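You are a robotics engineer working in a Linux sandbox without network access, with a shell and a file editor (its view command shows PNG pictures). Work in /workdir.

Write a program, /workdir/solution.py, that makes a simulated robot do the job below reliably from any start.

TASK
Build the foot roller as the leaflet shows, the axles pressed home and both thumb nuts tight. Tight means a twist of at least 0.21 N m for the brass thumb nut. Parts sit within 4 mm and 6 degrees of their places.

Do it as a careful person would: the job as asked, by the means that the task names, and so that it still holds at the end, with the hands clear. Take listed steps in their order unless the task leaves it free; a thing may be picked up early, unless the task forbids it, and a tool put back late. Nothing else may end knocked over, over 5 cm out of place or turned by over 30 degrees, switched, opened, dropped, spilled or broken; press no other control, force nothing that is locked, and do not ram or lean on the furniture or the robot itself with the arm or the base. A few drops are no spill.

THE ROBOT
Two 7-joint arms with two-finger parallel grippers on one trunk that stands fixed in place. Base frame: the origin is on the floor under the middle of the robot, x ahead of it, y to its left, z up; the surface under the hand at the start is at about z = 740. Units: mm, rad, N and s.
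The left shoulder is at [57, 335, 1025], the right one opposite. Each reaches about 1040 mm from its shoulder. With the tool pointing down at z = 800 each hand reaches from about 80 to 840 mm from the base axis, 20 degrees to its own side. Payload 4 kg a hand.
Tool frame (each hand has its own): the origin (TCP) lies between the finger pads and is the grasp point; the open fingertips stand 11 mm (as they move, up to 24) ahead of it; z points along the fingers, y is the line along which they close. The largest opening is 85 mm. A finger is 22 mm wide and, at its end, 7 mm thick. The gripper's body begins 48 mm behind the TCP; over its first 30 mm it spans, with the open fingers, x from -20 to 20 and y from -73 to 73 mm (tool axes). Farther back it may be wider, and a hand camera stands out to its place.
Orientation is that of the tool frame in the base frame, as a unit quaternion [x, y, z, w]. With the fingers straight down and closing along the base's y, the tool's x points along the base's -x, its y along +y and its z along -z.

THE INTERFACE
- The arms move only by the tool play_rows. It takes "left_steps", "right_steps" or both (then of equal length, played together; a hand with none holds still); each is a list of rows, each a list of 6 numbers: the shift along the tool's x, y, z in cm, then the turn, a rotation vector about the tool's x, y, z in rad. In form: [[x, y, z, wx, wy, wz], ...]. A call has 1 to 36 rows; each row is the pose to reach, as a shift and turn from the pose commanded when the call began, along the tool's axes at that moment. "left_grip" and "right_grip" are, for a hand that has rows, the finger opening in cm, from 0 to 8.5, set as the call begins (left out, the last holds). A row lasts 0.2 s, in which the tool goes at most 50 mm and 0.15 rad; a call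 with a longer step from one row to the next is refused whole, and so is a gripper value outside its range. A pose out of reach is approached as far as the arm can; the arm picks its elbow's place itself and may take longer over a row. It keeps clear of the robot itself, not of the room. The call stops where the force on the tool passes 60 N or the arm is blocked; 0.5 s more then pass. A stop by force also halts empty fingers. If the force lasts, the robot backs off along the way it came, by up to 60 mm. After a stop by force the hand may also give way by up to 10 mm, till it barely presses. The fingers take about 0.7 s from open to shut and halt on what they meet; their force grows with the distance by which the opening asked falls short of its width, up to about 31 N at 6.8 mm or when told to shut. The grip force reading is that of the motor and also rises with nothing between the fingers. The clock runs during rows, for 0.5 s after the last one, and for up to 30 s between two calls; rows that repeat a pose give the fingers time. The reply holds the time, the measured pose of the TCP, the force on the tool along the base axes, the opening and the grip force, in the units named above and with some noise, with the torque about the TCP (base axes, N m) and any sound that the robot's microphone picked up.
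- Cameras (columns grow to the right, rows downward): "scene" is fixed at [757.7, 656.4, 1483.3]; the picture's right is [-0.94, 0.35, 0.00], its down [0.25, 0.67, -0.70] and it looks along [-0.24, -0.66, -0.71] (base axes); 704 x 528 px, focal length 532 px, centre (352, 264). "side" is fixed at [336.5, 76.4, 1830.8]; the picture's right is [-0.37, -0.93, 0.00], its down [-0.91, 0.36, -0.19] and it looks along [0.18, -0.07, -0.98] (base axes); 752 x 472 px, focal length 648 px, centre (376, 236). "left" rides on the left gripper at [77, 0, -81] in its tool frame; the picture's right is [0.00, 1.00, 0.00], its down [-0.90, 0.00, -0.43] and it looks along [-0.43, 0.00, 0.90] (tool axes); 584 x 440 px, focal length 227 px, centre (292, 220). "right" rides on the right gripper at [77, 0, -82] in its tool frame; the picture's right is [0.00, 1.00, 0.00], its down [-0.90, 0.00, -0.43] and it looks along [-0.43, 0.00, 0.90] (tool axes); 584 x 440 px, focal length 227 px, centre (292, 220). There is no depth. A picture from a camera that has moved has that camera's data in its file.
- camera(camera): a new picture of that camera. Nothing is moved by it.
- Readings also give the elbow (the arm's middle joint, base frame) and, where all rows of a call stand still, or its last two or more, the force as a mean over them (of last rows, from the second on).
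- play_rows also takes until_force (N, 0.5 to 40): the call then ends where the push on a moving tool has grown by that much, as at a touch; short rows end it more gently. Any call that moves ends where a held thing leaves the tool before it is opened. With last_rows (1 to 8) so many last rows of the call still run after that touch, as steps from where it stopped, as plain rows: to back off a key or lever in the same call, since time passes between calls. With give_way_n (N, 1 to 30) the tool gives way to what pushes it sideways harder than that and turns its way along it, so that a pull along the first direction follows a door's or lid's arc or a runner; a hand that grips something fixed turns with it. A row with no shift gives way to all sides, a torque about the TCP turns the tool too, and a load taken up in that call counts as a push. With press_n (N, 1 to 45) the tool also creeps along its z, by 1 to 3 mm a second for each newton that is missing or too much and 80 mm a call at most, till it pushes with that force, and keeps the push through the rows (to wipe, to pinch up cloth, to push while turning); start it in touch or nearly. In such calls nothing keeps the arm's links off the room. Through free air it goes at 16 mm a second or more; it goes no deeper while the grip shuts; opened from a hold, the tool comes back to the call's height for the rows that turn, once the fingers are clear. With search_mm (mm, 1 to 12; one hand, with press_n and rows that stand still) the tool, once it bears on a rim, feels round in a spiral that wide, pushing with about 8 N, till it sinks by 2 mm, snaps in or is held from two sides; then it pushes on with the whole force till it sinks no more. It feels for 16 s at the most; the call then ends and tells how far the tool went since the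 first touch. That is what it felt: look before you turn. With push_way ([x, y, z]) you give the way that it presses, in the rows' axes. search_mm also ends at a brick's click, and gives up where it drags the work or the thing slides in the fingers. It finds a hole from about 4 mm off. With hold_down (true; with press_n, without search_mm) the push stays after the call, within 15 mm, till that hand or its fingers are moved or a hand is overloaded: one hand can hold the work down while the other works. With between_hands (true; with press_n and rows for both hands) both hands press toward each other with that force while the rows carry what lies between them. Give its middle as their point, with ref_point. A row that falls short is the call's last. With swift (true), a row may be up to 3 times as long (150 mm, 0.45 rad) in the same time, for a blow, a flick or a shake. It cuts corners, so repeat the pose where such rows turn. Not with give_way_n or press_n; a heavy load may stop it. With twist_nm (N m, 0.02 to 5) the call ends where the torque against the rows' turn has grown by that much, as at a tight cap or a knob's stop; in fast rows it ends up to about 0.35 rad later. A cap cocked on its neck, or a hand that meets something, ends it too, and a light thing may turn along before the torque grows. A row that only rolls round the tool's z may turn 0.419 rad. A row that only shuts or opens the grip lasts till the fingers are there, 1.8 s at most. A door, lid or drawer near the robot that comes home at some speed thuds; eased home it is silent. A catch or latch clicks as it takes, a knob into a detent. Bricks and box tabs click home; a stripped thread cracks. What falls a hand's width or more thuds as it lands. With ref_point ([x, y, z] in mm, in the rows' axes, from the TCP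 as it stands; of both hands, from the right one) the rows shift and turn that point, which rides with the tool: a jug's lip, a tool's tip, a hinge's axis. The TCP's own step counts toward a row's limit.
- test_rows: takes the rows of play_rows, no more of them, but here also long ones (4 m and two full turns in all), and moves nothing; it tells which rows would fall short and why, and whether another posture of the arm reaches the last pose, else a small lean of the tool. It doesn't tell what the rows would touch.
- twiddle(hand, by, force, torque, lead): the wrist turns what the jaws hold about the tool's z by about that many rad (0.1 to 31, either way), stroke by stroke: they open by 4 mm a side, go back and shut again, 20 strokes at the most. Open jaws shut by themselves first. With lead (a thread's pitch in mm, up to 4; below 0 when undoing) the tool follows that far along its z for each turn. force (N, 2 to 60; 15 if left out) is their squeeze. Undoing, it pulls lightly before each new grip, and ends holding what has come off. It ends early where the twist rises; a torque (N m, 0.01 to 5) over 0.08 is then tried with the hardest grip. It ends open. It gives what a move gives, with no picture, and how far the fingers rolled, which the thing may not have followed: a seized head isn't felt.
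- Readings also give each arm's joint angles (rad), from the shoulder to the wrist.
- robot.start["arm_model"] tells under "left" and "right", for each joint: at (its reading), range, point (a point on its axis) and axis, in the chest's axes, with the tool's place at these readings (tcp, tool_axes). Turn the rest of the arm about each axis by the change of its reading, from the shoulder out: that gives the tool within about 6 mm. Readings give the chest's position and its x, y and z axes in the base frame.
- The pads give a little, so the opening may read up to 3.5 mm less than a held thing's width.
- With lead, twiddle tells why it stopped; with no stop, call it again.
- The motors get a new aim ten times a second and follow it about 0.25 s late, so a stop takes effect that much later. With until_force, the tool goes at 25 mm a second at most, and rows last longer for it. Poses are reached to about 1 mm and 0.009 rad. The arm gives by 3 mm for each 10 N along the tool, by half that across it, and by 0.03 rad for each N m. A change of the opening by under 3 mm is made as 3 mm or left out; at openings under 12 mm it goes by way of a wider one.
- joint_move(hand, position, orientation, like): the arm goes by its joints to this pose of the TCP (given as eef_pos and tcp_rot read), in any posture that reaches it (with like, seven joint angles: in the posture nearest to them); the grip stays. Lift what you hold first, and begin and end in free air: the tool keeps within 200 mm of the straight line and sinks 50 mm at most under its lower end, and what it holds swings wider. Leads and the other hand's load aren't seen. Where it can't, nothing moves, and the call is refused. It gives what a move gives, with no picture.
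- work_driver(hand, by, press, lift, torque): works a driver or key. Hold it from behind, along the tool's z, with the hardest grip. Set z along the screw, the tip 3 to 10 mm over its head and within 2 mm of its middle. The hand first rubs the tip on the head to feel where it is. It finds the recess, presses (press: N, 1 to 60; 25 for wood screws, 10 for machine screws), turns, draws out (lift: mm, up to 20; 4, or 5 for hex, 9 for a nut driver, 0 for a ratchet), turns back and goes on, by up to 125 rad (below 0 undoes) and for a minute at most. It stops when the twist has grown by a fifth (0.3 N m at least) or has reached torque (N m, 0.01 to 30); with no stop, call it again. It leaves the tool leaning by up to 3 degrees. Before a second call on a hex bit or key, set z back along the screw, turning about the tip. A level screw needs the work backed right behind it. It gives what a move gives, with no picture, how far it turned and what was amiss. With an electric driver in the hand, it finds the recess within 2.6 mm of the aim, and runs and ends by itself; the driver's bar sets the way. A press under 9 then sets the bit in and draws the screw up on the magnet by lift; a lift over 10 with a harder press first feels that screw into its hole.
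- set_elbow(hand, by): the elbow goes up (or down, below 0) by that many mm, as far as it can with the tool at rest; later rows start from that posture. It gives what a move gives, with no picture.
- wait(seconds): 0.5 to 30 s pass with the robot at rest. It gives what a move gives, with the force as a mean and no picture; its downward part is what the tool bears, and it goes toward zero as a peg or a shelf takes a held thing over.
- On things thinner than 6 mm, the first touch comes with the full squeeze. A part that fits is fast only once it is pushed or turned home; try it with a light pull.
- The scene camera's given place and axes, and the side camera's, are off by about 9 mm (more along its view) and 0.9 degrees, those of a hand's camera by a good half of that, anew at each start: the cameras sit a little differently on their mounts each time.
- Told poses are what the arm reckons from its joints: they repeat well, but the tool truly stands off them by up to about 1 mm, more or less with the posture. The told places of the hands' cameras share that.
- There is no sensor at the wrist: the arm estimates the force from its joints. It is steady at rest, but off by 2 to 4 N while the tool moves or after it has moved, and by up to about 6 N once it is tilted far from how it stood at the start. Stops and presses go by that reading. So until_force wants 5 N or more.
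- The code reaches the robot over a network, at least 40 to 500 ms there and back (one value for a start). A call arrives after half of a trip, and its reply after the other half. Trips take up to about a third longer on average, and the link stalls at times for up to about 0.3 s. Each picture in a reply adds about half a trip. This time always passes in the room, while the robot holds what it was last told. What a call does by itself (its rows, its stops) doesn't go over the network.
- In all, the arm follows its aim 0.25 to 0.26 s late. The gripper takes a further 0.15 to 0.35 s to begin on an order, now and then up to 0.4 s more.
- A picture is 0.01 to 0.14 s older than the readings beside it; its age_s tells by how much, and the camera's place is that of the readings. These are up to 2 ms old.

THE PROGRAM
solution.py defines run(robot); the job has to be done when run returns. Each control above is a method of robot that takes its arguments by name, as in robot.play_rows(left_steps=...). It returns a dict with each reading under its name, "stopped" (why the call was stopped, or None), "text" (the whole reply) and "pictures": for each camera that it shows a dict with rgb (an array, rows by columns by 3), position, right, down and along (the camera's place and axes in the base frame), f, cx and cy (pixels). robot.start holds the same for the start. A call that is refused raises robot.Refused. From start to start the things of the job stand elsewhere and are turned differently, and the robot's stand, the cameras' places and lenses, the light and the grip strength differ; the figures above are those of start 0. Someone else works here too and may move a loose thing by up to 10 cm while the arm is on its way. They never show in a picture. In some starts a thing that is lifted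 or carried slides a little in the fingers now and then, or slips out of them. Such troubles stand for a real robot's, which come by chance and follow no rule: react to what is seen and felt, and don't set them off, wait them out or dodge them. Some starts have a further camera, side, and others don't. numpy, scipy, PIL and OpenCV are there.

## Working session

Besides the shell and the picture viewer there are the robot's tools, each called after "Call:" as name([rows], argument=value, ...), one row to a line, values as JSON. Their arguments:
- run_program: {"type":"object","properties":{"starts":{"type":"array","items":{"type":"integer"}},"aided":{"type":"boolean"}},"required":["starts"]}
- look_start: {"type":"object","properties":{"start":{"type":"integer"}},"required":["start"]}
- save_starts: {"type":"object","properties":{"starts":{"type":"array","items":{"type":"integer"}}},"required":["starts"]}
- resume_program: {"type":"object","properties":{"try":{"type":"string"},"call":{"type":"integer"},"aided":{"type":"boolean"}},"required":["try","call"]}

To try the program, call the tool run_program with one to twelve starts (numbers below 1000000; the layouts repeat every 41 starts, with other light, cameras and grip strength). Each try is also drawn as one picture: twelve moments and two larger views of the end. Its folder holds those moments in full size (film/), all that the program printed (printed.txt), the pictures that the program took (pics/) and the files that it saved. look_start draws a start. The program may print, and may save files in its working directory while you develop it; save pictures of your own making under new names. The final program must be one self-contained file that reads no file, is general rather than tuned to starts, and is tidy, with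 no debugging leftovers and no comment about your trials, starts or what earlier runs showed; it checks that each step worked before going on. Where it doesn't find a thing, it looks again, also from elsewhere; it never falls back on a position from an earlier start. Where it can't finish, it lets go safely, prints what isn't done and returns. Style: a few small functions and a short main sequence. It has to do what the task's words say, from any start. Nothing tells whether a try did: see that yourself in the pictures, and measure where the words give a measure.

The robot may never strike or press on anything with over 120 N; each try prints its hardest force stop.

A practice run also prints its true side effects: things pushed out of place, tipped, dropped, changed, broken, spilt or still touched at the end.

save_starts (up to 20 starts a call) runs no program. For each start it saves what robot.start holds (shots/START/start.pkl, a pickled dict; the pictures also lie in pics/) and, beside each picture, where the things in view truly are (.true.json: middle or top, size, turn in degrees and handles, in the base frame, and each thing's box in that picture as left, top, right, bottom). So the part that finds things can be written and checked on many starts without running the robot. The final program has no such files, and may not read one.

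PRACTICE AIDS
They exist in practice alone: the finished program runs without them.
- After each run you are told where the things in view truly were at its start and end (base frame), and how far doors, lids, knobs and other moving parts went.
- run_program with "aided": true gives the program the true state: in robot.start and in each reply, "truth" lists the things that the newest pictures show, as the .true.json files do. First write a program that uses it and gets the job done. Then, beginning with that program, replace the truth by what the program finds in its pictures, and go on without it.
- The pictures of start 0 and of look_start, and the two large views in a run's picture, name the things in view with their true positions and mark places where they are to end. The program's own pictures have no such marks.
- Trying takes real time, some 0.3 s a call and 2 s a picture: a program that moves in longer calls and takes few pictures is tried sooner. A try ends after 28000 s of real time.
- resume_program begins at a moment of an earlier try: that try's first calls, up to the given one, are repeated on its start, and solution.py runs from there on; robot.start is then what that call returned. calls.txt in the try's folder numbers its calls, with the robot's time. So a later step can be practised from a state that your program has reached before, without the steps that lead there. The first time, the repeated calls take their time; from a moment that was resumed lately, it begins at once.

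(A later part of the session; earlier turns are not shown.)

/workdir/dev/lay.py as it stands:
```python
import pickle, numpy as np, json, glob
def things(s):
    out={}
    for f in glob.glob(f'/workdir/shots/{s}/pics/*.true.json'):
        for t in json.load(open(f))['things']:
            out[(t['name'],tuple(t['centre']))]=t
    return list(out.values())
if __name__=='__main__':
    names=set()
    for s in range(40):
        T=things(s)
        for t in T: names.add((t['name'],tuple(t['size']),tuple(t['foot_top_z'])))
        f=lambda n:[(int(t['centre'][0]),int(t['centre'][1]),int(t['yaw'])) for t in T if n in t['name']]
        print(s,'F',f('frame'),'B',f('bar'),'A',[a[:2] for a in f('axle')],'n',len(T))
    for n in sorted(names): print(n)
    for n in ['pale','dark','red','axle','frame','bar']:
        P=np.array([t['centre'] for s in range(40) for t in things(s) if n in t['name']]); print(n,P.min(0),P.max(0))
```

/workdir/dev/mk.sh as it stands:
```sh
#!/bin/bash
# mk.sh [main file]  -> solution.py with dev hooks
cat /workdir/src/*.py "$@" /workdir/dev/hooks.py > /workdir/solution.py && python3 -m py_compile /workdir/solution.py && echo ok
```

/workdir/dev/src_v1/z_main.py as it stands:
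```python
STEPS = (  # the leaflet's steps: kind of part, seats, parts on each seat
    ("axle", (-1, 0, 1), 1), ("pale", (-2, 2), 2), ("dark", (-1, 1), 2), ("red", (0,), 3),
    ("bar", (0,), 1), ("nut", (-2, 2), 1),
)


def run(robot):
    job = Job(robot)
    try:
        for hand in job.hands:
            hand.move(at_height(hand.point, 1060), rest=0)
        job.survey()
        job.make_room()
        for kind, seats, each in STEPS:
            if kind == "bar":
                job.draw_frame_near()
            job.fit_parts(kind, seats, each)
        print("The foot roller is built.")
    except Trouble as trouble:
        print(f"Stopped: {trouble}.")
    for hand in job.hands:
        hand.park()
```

```bash
cd /workdir && cat src/h_job.py src/z_main.py
```

```text
# ---------------------------------------------------------------- getting about and looking

class Scout:
    """The two hands as they move over the table and look at it."""

    def __init__(self, robot):
        readings = dict(robot.start)
        self.hands, self.world = [Hand(robot, side, readings) for side in SHOULDER], World()
        self.slack = []           # kinds and seats of parts that are in place but not yet fast

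    def go(self, hand, pose, **options):
        """Straight up, over everything on the table, and straight down to the pose."""
        way = self.world.way(hand, pose)
        hand.rise(way[0, 2])
        hand.move(way[1:], **options)
        if way[-1, 2] > pose[2] + 0.5:
            hand.move(pose, **options)
        hand.raise_elbow()

    def park(self, hand):
        if not hand.parked:
            self.go(hand, hand.outward(210, 0.0, 1080, 0.0), rest=0)
            hand.parked = True

    def travel(self, hand, pose, **options):
        for other in self.hands:
            if other is not hand:
                self.park(other)
        self.go(hand, pose, **options)

    def look_from(self, hand, pose, **options):
        """A picture by the empty hand from this pose, or from as much higher as it has to be."""
        self.travel(hand, at_height(pose, self.world.passing_height(hand.body(), pose, False)), grip=85, **options)
        return hand.look()

    def overlook(self, hand, shift):
        """Four pictures of the hand's side of the table."""
        side = np.sign(SHOULDER[hand.side][1])
        return [self.look_from(hand, hand.outward(radius - 100 * shift, side * (angle - 0.3 * shift), 1045, lean))
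                for radius, angle, lean in ((330, 0.0, 0.12), (570, 0.0, 0.26), (600, -0.5, 0.26), (430, -0.66, 0.09))]

    def inspect(self, spot):
        """Three close pictures of a place."""
        hand = min(self.hands, key=lambda hand: flat(spot - SHOULDER[hand.side]))
        radius, angle = flat(spot - SHOULDER[hand.side]), bearing(hand.side, spot)
        inner, pictures = GRID[self.world.inside > 90], []
        for aside, back in ((-130, 20), (0, 160), (130, 20)):
            wish = hand.outward(np.clip(radius - back, 310, 700 - back), angle + aside / radius, 0, 0)[:3]
            point = inner[np.linalg.norm(inner - wish, axis=1).argmin()]
            pose = np.r_[at_height(point, max(950, spot[2] + 130)), bearing(hand.side, point), 0.3]
            pictures.append(self.look_from(hand, pose))
        return pictures

    def calibrate(self, hand, overview):
        """Finds how the camera truly sits on the hand, from turning it over the nearest board."""
        boards = [thing for thing in self.world.things if thing.kind in ("frame", "bar")]
        if not boards:
            raise Trouble("no board is in sight")
        board = min(boards, key=lambda board: flat(board.at - SHOULDER[hand.side]) + 80 * (board.kind == "frame"))
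        radius, angle = np.clip(flat(board.at - SHOULDER[hand.side]), 340, 620), bearing(hand.side, board.at)
        pictures = [self.look_from(hand, hand.outward(radius - back, angle, 945, lean) + [0, 0, 0, turn, 0], rest=2)
                    for turn, lean, back in ((-2.3, 0, 0), (0, 0, 0), (0, 0.4, 80), (2.3, 0, 0))]
        blockers = [piece for piece in self.world.pieces({"frame", "holder"}) if piece.is_round]
        for reaches in ((16, 10, 6, 3, 2, 2), (30, 22, 16, 10, 6, 3, 2, 2), (8, 8, 6, 4, 3, 2, 2)):
            hand.mount[:], trial = 0, replace(board)
            fit(trial, overview + pictures, blockers, reaches, hand.mount)
            matched, seen = fit(trial, pictures, blockers, [2])
            if matched > max(150, 0.8 * seen):
                return pictures
        hand.mount[:] = 0
        raise Trouble(f"the {hand.side} camera's pictures do not agree")

    def survey(self, shift):
        """Looks the whole table over, calibrating the cameras the first time."""
        world = self.world
        views = {hand: self.overlook(hand, shift) for hand in sorted(self.hands, key=lambda hand: hand.parked)}
        pictures = sum(views.values(), [])
        world.things = [thing for thing in world.things if not (thing.kind in BORED or thing.is_fallen)]
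        world.read_large_things(pictures)
        raw = [hand for hand in reversed(views) if not hand.mount.any()]
        for hand in raw:
            pictures += self.calibrate(hand, views[hand])
        if raw:
            world.read_large_things(pictures)
        world.read_small_things(pictures)
        for kind in filter(world.missing, STEPS):
            self.search(kind, pictures)

    def search(self, kind, pictures):
        """Looks for a missing part on its seat, then wherever its colour shows, then in a hole."""
        world = self.world

        def under_hand(place):
            return any(hand.left and hand.left.kind == kind and flat(hand.left.at - place.at) < 40 for hand in self.hands)

        for seat in world.open_seats(kind):
            place = world.seat(kind, seat)
            if kind != "axle" and under_hand(place) and cover(place, self.inspect(place.at), world.pieces()) > 0.7:
                self.fill(kind, seat, kind != "nut")
        for rough in world.suspects(kind, pictures):
            if world.missing(kind):
                close = self.inspect(rough.at)
                world.read_small_things(close, rough.at)
                if world.missing(kind) and (part := fit_stray(rough, close, world.pieces())):
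                    world.things.append(part)
        for hand in self.hands:
            if kind == "axle" and world.missing(kind) and hand.left:
                holes = [socket.at for socket in world.pieces({"holder"}) if socket.kind == "socket"]
                holes += [world.seat(kind, seat).at for seat in world.open_seats(kind)]
                guess = Thing(kind, at_height(min(holes, key=lambda hole: flat(hole - hand.left.at)), AXLE_FOOT))
                if under_hand(guess) and all(flat(axle.at - guess.at) > 8 for axle in world.loose(kind)):
                    world.things.append(guess)
                    hand.left = None

    def fill(self, kind, seat, fast):
        self.world.fill(kind, seat)
        self.slack += [(kind, seat)] * (not fast)

    def sight(self, picture, part):
        """The loose part, exactly where this picture shows it."""
        world, found = self.world, True
        if part.is_fallen:
            known = world.others(part)
            seen = fit_shape(part, [(picture, evidence(part, picture, known))])[1]
            part.at, part.yaw, found = seen.at, seen.yaw, cover(seen, [picture], known) > 0.3
        elif part.kind in BORED:
            found = fit_bore(part, picture, around(9))
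        elif part.kind == "bar":
            found = refit(part, [picture], world.others(part))
        elif part not in world.things:
            rods = [piece for piece in world.pieces() if piece.is_round]
            if not refit(world.one("holder"), [picture], rods):
                raise Trouble("the holder is not where it was")
        if not found:
            world.forget(part)
            world.read_small_things([picture], part.at)
            raise Moved(f"the {part.kind} is not where it was")
        return min(world.loose(part.kind), key=lambda other: flat(other.at - part.at))

    def sight_frame(self, pictures, held=()):
        if not self.world.read_frame(pictures, held):
            raise Trouble("the frame is not where it was")

    def sight_load(self, hand, picture, carried):
        """Measures where the part sits in the fingers: sideways while it still stands on the table, and
        how far it has slid down once it is carried. Tells whether it is fit to go onto its seat."""
        part, expected = hand.held, hand.held
        if part.kind == "axle":
            return True
        if part.kind == "bar" and carried:
            matched, seen = fit(part, [picture], reaches=[2])
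            return matched > 0.55 * seen and flat(part.at - expected.at) < 1.2
        shifts = np.arange(-18, 1, 0.4)[:, None] * UP if carried else around(6)
        if not (fit_bore(part, picture, shifts) if part.kind in BORED else refit(part, [picture], [])):
            return False
        hand.load = replace(hand.load, middle=hand.axes.T @ (part.middle - hand.point), yaw=part.yaw - hand.pose[3])
        return flat(part.at - expected.at) < 4


# ---------------------------------------------------------------- taking, leaving and fastening parts

class Fitter(Scout):
    """The two hands as they handle the parts."""

    trying = None                 # the stance in use
    unsure = True                 # whether the table has to be surveyed

    def pick(self, hand, part, hold, stance):
        """Comes down in two steps, looking again after each, and grips the part.
        Tells whether it is held as planned."""
        self.trying, heading = stance, stance.heading
        self.travel(hand, at_height(stance.pose, max(TRAVEL + 27, part.top + 35)), grip=hold.opening)
        picture = hand.look()
        self.world.read_small_things([picture], part.at)
        part = self.sight(picture, part)
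        if not self.world.stance(hand.side, part, hold, headings=[heading]):
            raise Moved(f"there is no room beside the {part.kind}")
        if part.top + 60 < hand.point[2]:
            hand.move(at_height(hold.pose(part, heading), part.top + 35))
            part = self.sight(hand.look(), part)
        else:
            hand.move(at_height(hold.pose(part, heading), hand.point[2]))
        goal = hold.pose(part, heading)
        if hand.feel(goal) and hand.point[2] > goal[2] + 3:
            raise Trouble(f"the fingers met something beside the {part.kind}")
        gripped = min(part.size[:2]) - 6 < hand.grip(0) < hold.width + 3
        self.world.forget(part)
        if not gripped:
            hand.left = part
            hand.grip(hold.opening)
            raise Trouble(f"the fingers did not shut on the {part.kind}")
        hand.load = replace(hold, middle=hand.axes.T @ (part.middle - hand.point) * [1, 0, 1])
        self.unsure |= bool(hold.yaw)
        return not part.is_fallen and self.sight_load(hand, hand.look(), carried=False)

    def put_down(self, hand, place, stance):
        self.trying = stance
        self.travel(hand, hand.load.pose(place, stance.heading, CARRY), rest=0)
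        if not hand.feel(hand.load.pose(place, stance.heading, TABLE + stance.fall + 12)):
            hand.feel(hand.load.pose(place, stance.heading, TABLE - 12), step=1.2, force=6)
        self.world.things.append(replace(place, at=at_height(hand.held.at, TABLE)))
        hand.let_go()

    def set_aside(self, hand, suits=lambda place: True):
        """Leaves the load on the first free spot that suits, upright if the hand can tip it so."""
        for hold in filter(None, (hand.load.stood_up(), hand.load)):
            for place in self.world.free_spots(replace(hand.held, size=hold.size)):
                stance = self.world.stance(hand.side, place, hold, 14 if hold.kind == "nut" and hold.lean > 0.8 else 0)
                if stance and suits(place):
                    hand.load = hold
                    return self.put_down(hand, place, stance)
        raise Trouble(f"there is no free spot for the {hand.load.kind}")

    def shove(self, parts):
        """Pushes one of the parts, which no hand can take where they are, into the open."""
        for part in parts:
            for shift, hand in itertools.product(self.world.shoves(part), self.hands):
                if stance := self.world.pushing(hand.side, part, shift):
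                    self.trying, self.unsure = stance, True
                    self.travel(hand, at_height(stance.pose, TRAVEL + 27), grip=0)
                    if not hand.feel(stance.pose):
                        hand.feel(stance.pose + np.r_[shift * (1 + 8 / flat(shift)), 0, 0], force=12)
                        hand.move(hand.pose - np.r_[shift * 5 / flat(shift), 0, 0])
                    self.world.forget(part)
                    return
        raise Trouble("no such part is within reach" if parts else "no such part is in sight")

    def lower_onto(self, hand, place, heading, rim, bottom, slack):
        """Lowers the load past the rim that it has to enter, feeling round for the way in where it rests.
        Tells whether it came within the slack of the bottom."""
        touched = hand.feel(hand.load.pose(place, heading, rim - 4), step=2)
        for _ in range(3):
            if touched:
                hand.feel_round()
            here = replace(place, at=hand.held.at)
            touched = hand.feel(hand.load.pose(here, heading, bottom), step=5 if here.at[2] > bottom + 15 else 2)
            if hand.held.at[2] < bottom + slack:
                return True
        return False

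    def mount(self, hand, seat, stance):
        """Brings the load to its seat on the frame, leaves it there and looks whether it sits."""
        self.trying, world, kind, heading = stance, self.world, hand.load.kind, stance.heading
        rim = POST_TOP if abs(seat) == 2 or kind == "bar" else AXLE_FOOT + SIZE["axle"][2]
        rim = world.one("frame").top if kind == "axle" else rim
        self.travel(hand, hand.load.pose(world.seat(kind, seat), heading, rim + 20))
        picture = hand.look()
        if kind != "bar":
            self.sight_frame([picture], [hand.held])
        if not self.sight_load(hand, picture, carried=True):
            raise Trouble(f"the {kind} has shifted in the fingers")
        place, hand.heard = world.seat(kind, seat), ""
        hand.move(hand.load.pose(place, heading, rim + 18), rest=0)
        bottom = place.at[2] + (max(stance.fall, 2) if kind in ROLLERS else -3)
        entered = self.lower_onto(hand, place, heading, rim, bottom, 6 if kind in ("bar", "nut") else 11)
        if kind == "axle" and "snap" not in hand.heard:
            hand.feel(at_height(hand.pose, hand.point[2] - 14), step=1, force=40)
        snapped = kind == "axle" and "snap" in hand.heard
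        if not (entered or snapped):
            raise Trouble(f"the {kind} does not go onto its seat")
        hand.let_go()
        if kind in BORED:
            hand.rise(TRAVEL + 50)
            if cover(place, [hand.look()], world.pieces()) < -0.3:
                raise Trouble(f"the {kind} does not show on its seat")
        self.fill(kind, seat, snapped or kind not in ("axle", "nut"))

    def approach(self, kind, seat, leans, opening):
        """Brings the hand that stands best over a part on the frame. Returns it with the pose at the part."""
        place = self.world.seat(kind, seat)
        ways = [(stance, hand, hold) for hand in self.hands for hold in (hold_of(place, lean) for lean in leans)
                if (stance := self.world.stance(hand.side, place, hold))]
        if not ways:
            raise Trouble(f"no hand reaches the {kind} on the frame")
        self.trying, hand, hold = min(ways, key=lambda way: way[0].cost)
        self.travel(hand, at_height(self.trying.pose, TRAVEL + 40), grip=85)
        self.sight_frame([hand.look()])
        pose = hold.pose(self.world.seat(kind, seat), self.trying.heading)
        hand.move(at_height(pose, TRAVEL + 30), rest=4, grip=opening)
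        return hand, pose

    def press_home(self, seat):
        """Presses an axle with the shut fingertips, till it snaps or bears 40 N at its right height."""
        hand, pose = self.approach("axle", seat, LEANS, 0)
        axle, hand.heard = self.world.seat("axle", seat), ""
        tip = tool_axes(*pose[3:]) @ [0, 0, fingertip(0)]
        pose[:3] = at_height(axle.at, axle.top + 3.3 * abs(np.tan(pose[4]))) - tip
        hand.move(at_height(pose, pose[2] + 14))
        bore = hand.feel(at_height(pose, pose[2] - 8), step=1, force=40)
        if "snap" not in hand.heard and not (bore and hand.point[2] < pose[2] + 1):
            raise Trouble("an axle does not go home")

    def tighten(self, seat):
        """Runs a nut down its stud till the twist rises."""
        hand, pose = self.approach("nut", seat, [0.0], SIZE["nut"][0] + 12)
        if hand.feel(pose):
            raise Trouble("the fingers met something beside the nut")
        hand.heard = ""
        for _ in range(6):
            stopped = hand.call("twiddle", hand=hand.side, by=31, lead=1.0, torque=NUT_TORQUE)["stopped"]
            if stopped:
                break
        print('nut', stopped, pose[2] - hand.point[2], hand.heard)
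        if "torque" not in str(stopped) or "crack" in hand.heard:
            raise Trouble(f"a nut does not get tight ({stopped})")


# ---------------------------------------------------------------- choosing what to do next

class Job(Fitter):
    """The steps of the job. Each does one thing toward its end and tells whether that is reached."""

    def seatings(self, kind, seats, leans=LEANS):
        """The best seat and stance there for each hand and lean that has one."""
        best = {}
        for seat, hand, lean in itertools.product(seats, self.hands, [0.0] if kind in ("bar", "nut") else leans):
            place = self.world.seat(kind, seat)
            place.at[2] -= 7.5 * (kind == "axle")
            stance = self.world.stance(hand.side, place, hold_of(place, lean), 72 if kind in ROLLERS else 0)
            if stance and ((hand, lean) not in best or stance.cost < best[hand, lean][1].cost):
                best[hand, lean] = seat, stance
        return best

    def choose(self, parts, onward):
        """The hand, part, hold and stance by which one of the parts is easiest to bring on."""
        def later_cost(hand, part, hold):
            if part.is_fallen:
                in_the_way = self.world.one("frame").distance(part.points()).min() < 5
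                return (6 if hold.stood_up() else 12) - 30 * in_the_way
            if (hand, hold.lean) in onward and not hold.along:
                return onward[hand, hold.lean][1].cost
            return 8 if part.kind == "axle" else 4

        options = [(later_cost(hand, part, hold) + 0.3 * hand.parked, hand, part, hold)
                   for part in parts for hold in holds(part) for hand in self.hands]
        least, best = np.inf, None
        for cost, hand, part, hold in sorted(options, key=lambda option: option[0] + option[3].cost):
            stance = self.world.stance(hand.side, part, hold) if cost + hold.cost < least else None
            if stance and cost + stance.cost < least:
                least, best = cost + stance.cost, (hand, part, hold, stance)
        return best

    def bring_on(self, kind, seats):
        """Takes a part to its seat, or else to a spot from which it is easier to bring on."""
        onward = self.seatings(kind, seats)
        if not onward:
            raise Trouble(f"no hand has room at the {kind}'s seat")
        choice = self.choose(self.world.loose(kind), onward)
        if not choice:
            return self.shove(self.world.loose(kind))
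        hand, part, hold, stance = choice
        seating = None if hold.along else onward.get((hand, hold.lean))
        if seating and kind == "bar":
            across = np.r_[70 * unit(seating[1].heading + np.pi / 2), 0, 0]
            over = at_height(seating[1].pose, TRAVEL + 27)
            self.sight_frame([self.look_from(hand, pose) for pose in (over + across, over, over - across)
                              if reaches(hand.side, pose)])

        def suits(place):
            return any(self.world.stance(other.side, place, way) for way in holds(place) for other in self.hands
                       if way.cost < 1.2 and (way.stood_up() if place.is_lying
                                              else not way.along and (other, way.lean) in onward))

        if self.pick(hand, part, hold, stance) and seating:
            self.mount(hand, *seating)
        else:
            self.set_aside(hand, suits)

    def fit_parts(self, kind):
        """Fits the parts of one of the leaflet's steps, and then makes them fast, the farthest first."""
        if seats := self.world.open_seats(kind):
            self.bring_on(kind, seats)
        elif self.slack:
            job = max(self.slack, key=lambda job: flat(self.world.seat(*job).at))
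            (self.tighten if job[0] == "nut" else self.press_home)(job[1])
            self.slack.remove(job)
        return not (self.world.open_seats(kind) or self.slack)

    def make_room(self, shift=0.0):
        """Moves the bar and the nuts if they would be hemmed in by the built frame, or by its shift."""
        frame = self.world.one("frame")

        def free(part):
            length, width = (260, 52) if part.is_round else (224, 36)
            built = Thing("frame", frame.place(shift / 2), frame.yaw, (length + abs(shift), width, 146))
            later = World(self.world.pieces({"leaflet", "holder"}) + [built], self.world.inside)
            return (built.distance(part.points()).min() > 35 * bool(shift)
                    and any(later.stance(hand.side, part, hold_of(part, lean)) for hand in self.hands
                            for lean in (LEANS if part.is_round else [0.0])))

        hemmed = [part for part in self.world.loose("bar") + self.world.loose("nut") if not (part.is_fallen or free(part))]
        if choice := self.choose(hemmed, {}):
            self.pick(*choice)
            self.set_aside(choice[0], free)
        return not choice

    def draw_frame_near(self):
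        """Pulls the frame along its length till upright hands reach both studs and its middle."""
        frame, home = self.world.one("frame"), self.world.one("frame").at
        for shift in sorted(np.arange(-240, 241, 20), key=abs):
            frame.at = home + shift * unit(frame.yaw)
            reached = all(self.seatings(kind, [seat]) for kind, seat in (("bar", 0), ("nut", -2), ("nut", 2)))
            frame.at = home
            if reached:
                break
        else:
            raise Trouble("the frame is out of reach")
        if shift and self.make_room(shift):
            self.pull_frame(shift + 12 * np.sign(shift))
        return not shift

    def pull_frame(self, shift):
        """Takes the frame by the top roller at its leading end."""
        frame = self.world.one("frame")
        spot = np.sign(shift) * 2 * PITCH, 0, frame.size[2] + SIZE["pale"][2]
        roller = Thing("pale", frame.place(*spot))
        hold = hold_of(roller, 0.0)
        ways = [(stance, hand) for hand in self.hands if (stance := self.world.stance(hand.side, roller, hold))]
        if not ways:
            raise Trouble("no hand reaches the frame")
        self.trying, hand = min(ways, key=lambda way: way[0].cost)
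        self.sight_frame([self.look_from(hand, at_height(self.trying.pose, TRAVEL + 27))], [roller])
        pose = hold.pose(Thing("pale", frame.place(*spot)), self.trying.heading)
        hand.move(at_height(pose, TRAVEL + 27), rest=3, grip=hold.opening)
        if hand.feel(pose) or hand.grip(0) < hold.width - 6:
            hand.let_go()
            raise Trouble("the fingers did not get hold of the frame")
        hand.feel(pose + np.r_[shift * unit(frame.yaw), 0, 0], force=25)
        frame.at = at_height(frame.at + hand.point - pose[:3], TABLE)
        hand.let_go()
        self.unsure = True

    def persist(self, step, *arguments):
        """Repeats a step till its end is reached. After a trouble the hands are emptied and look again."""
        troubles = 0
        for _ in range(30):
            try:
                self.trying = None
                for hand in self.hands:
                    if hand.load:
                        self.set_aside(hand)
                if self.unsure:
                    self.survey(troubles % 3 / 2)
                    self.unsure = False
                if step(*arguments):
                    return
            except (Trouble, self.hands[0].robot.Refused) as trouble:
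                print(f"Trouble: {trouble}.")
                self.world.shunned += [self.trying.pose] if self.trying else []
                self.unsure |= not isinstance(trouble, Moved) or any(map(self.world.missing, STEPS))
                troubles += 1
                if troubles > 8:
                    break
        raise Trouble("too many attempts")

    def withdraw(self):
        """Lowers whatever is still held till it rests, lets go and takes the hands away."""
        for hand in self.hands:
            try:
                if hand.load:
                    hand.feel(at_height(hand.pose, hand.point[2] + TABLE - hand.held.at[2]))
                    hand.let_go()
                self.park(hand)
            except (Trouble, hand.robot.Refused) as trouble:
                print(f"Trouble: {trouble}.")

    def undone(self):
        return ([f"{kind} on seat {seat} is missing" for kind in STEPS for seat in self.world.open_seats(kind)]
                + [f"{kind} on seat {seat} is not fast" for kind, seat in self.slack])


def run(robot):
    job = Job(robot)
    try:
        for hand in job.hands:
            hand.rise(1050)
        job.persist(job.make_room)
        for kind in STEPS:
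            if kind == "bar":
                job.persist(job.draw_frame_near)
            job.persist(job.fit_parts, kind)
        print("The foot roller is built.")
    except Trouble as trouble:
        print(f"Stopped after {trouble}. Not done: {'; '.join(job.undone())}.")
    job.withdraw()
```

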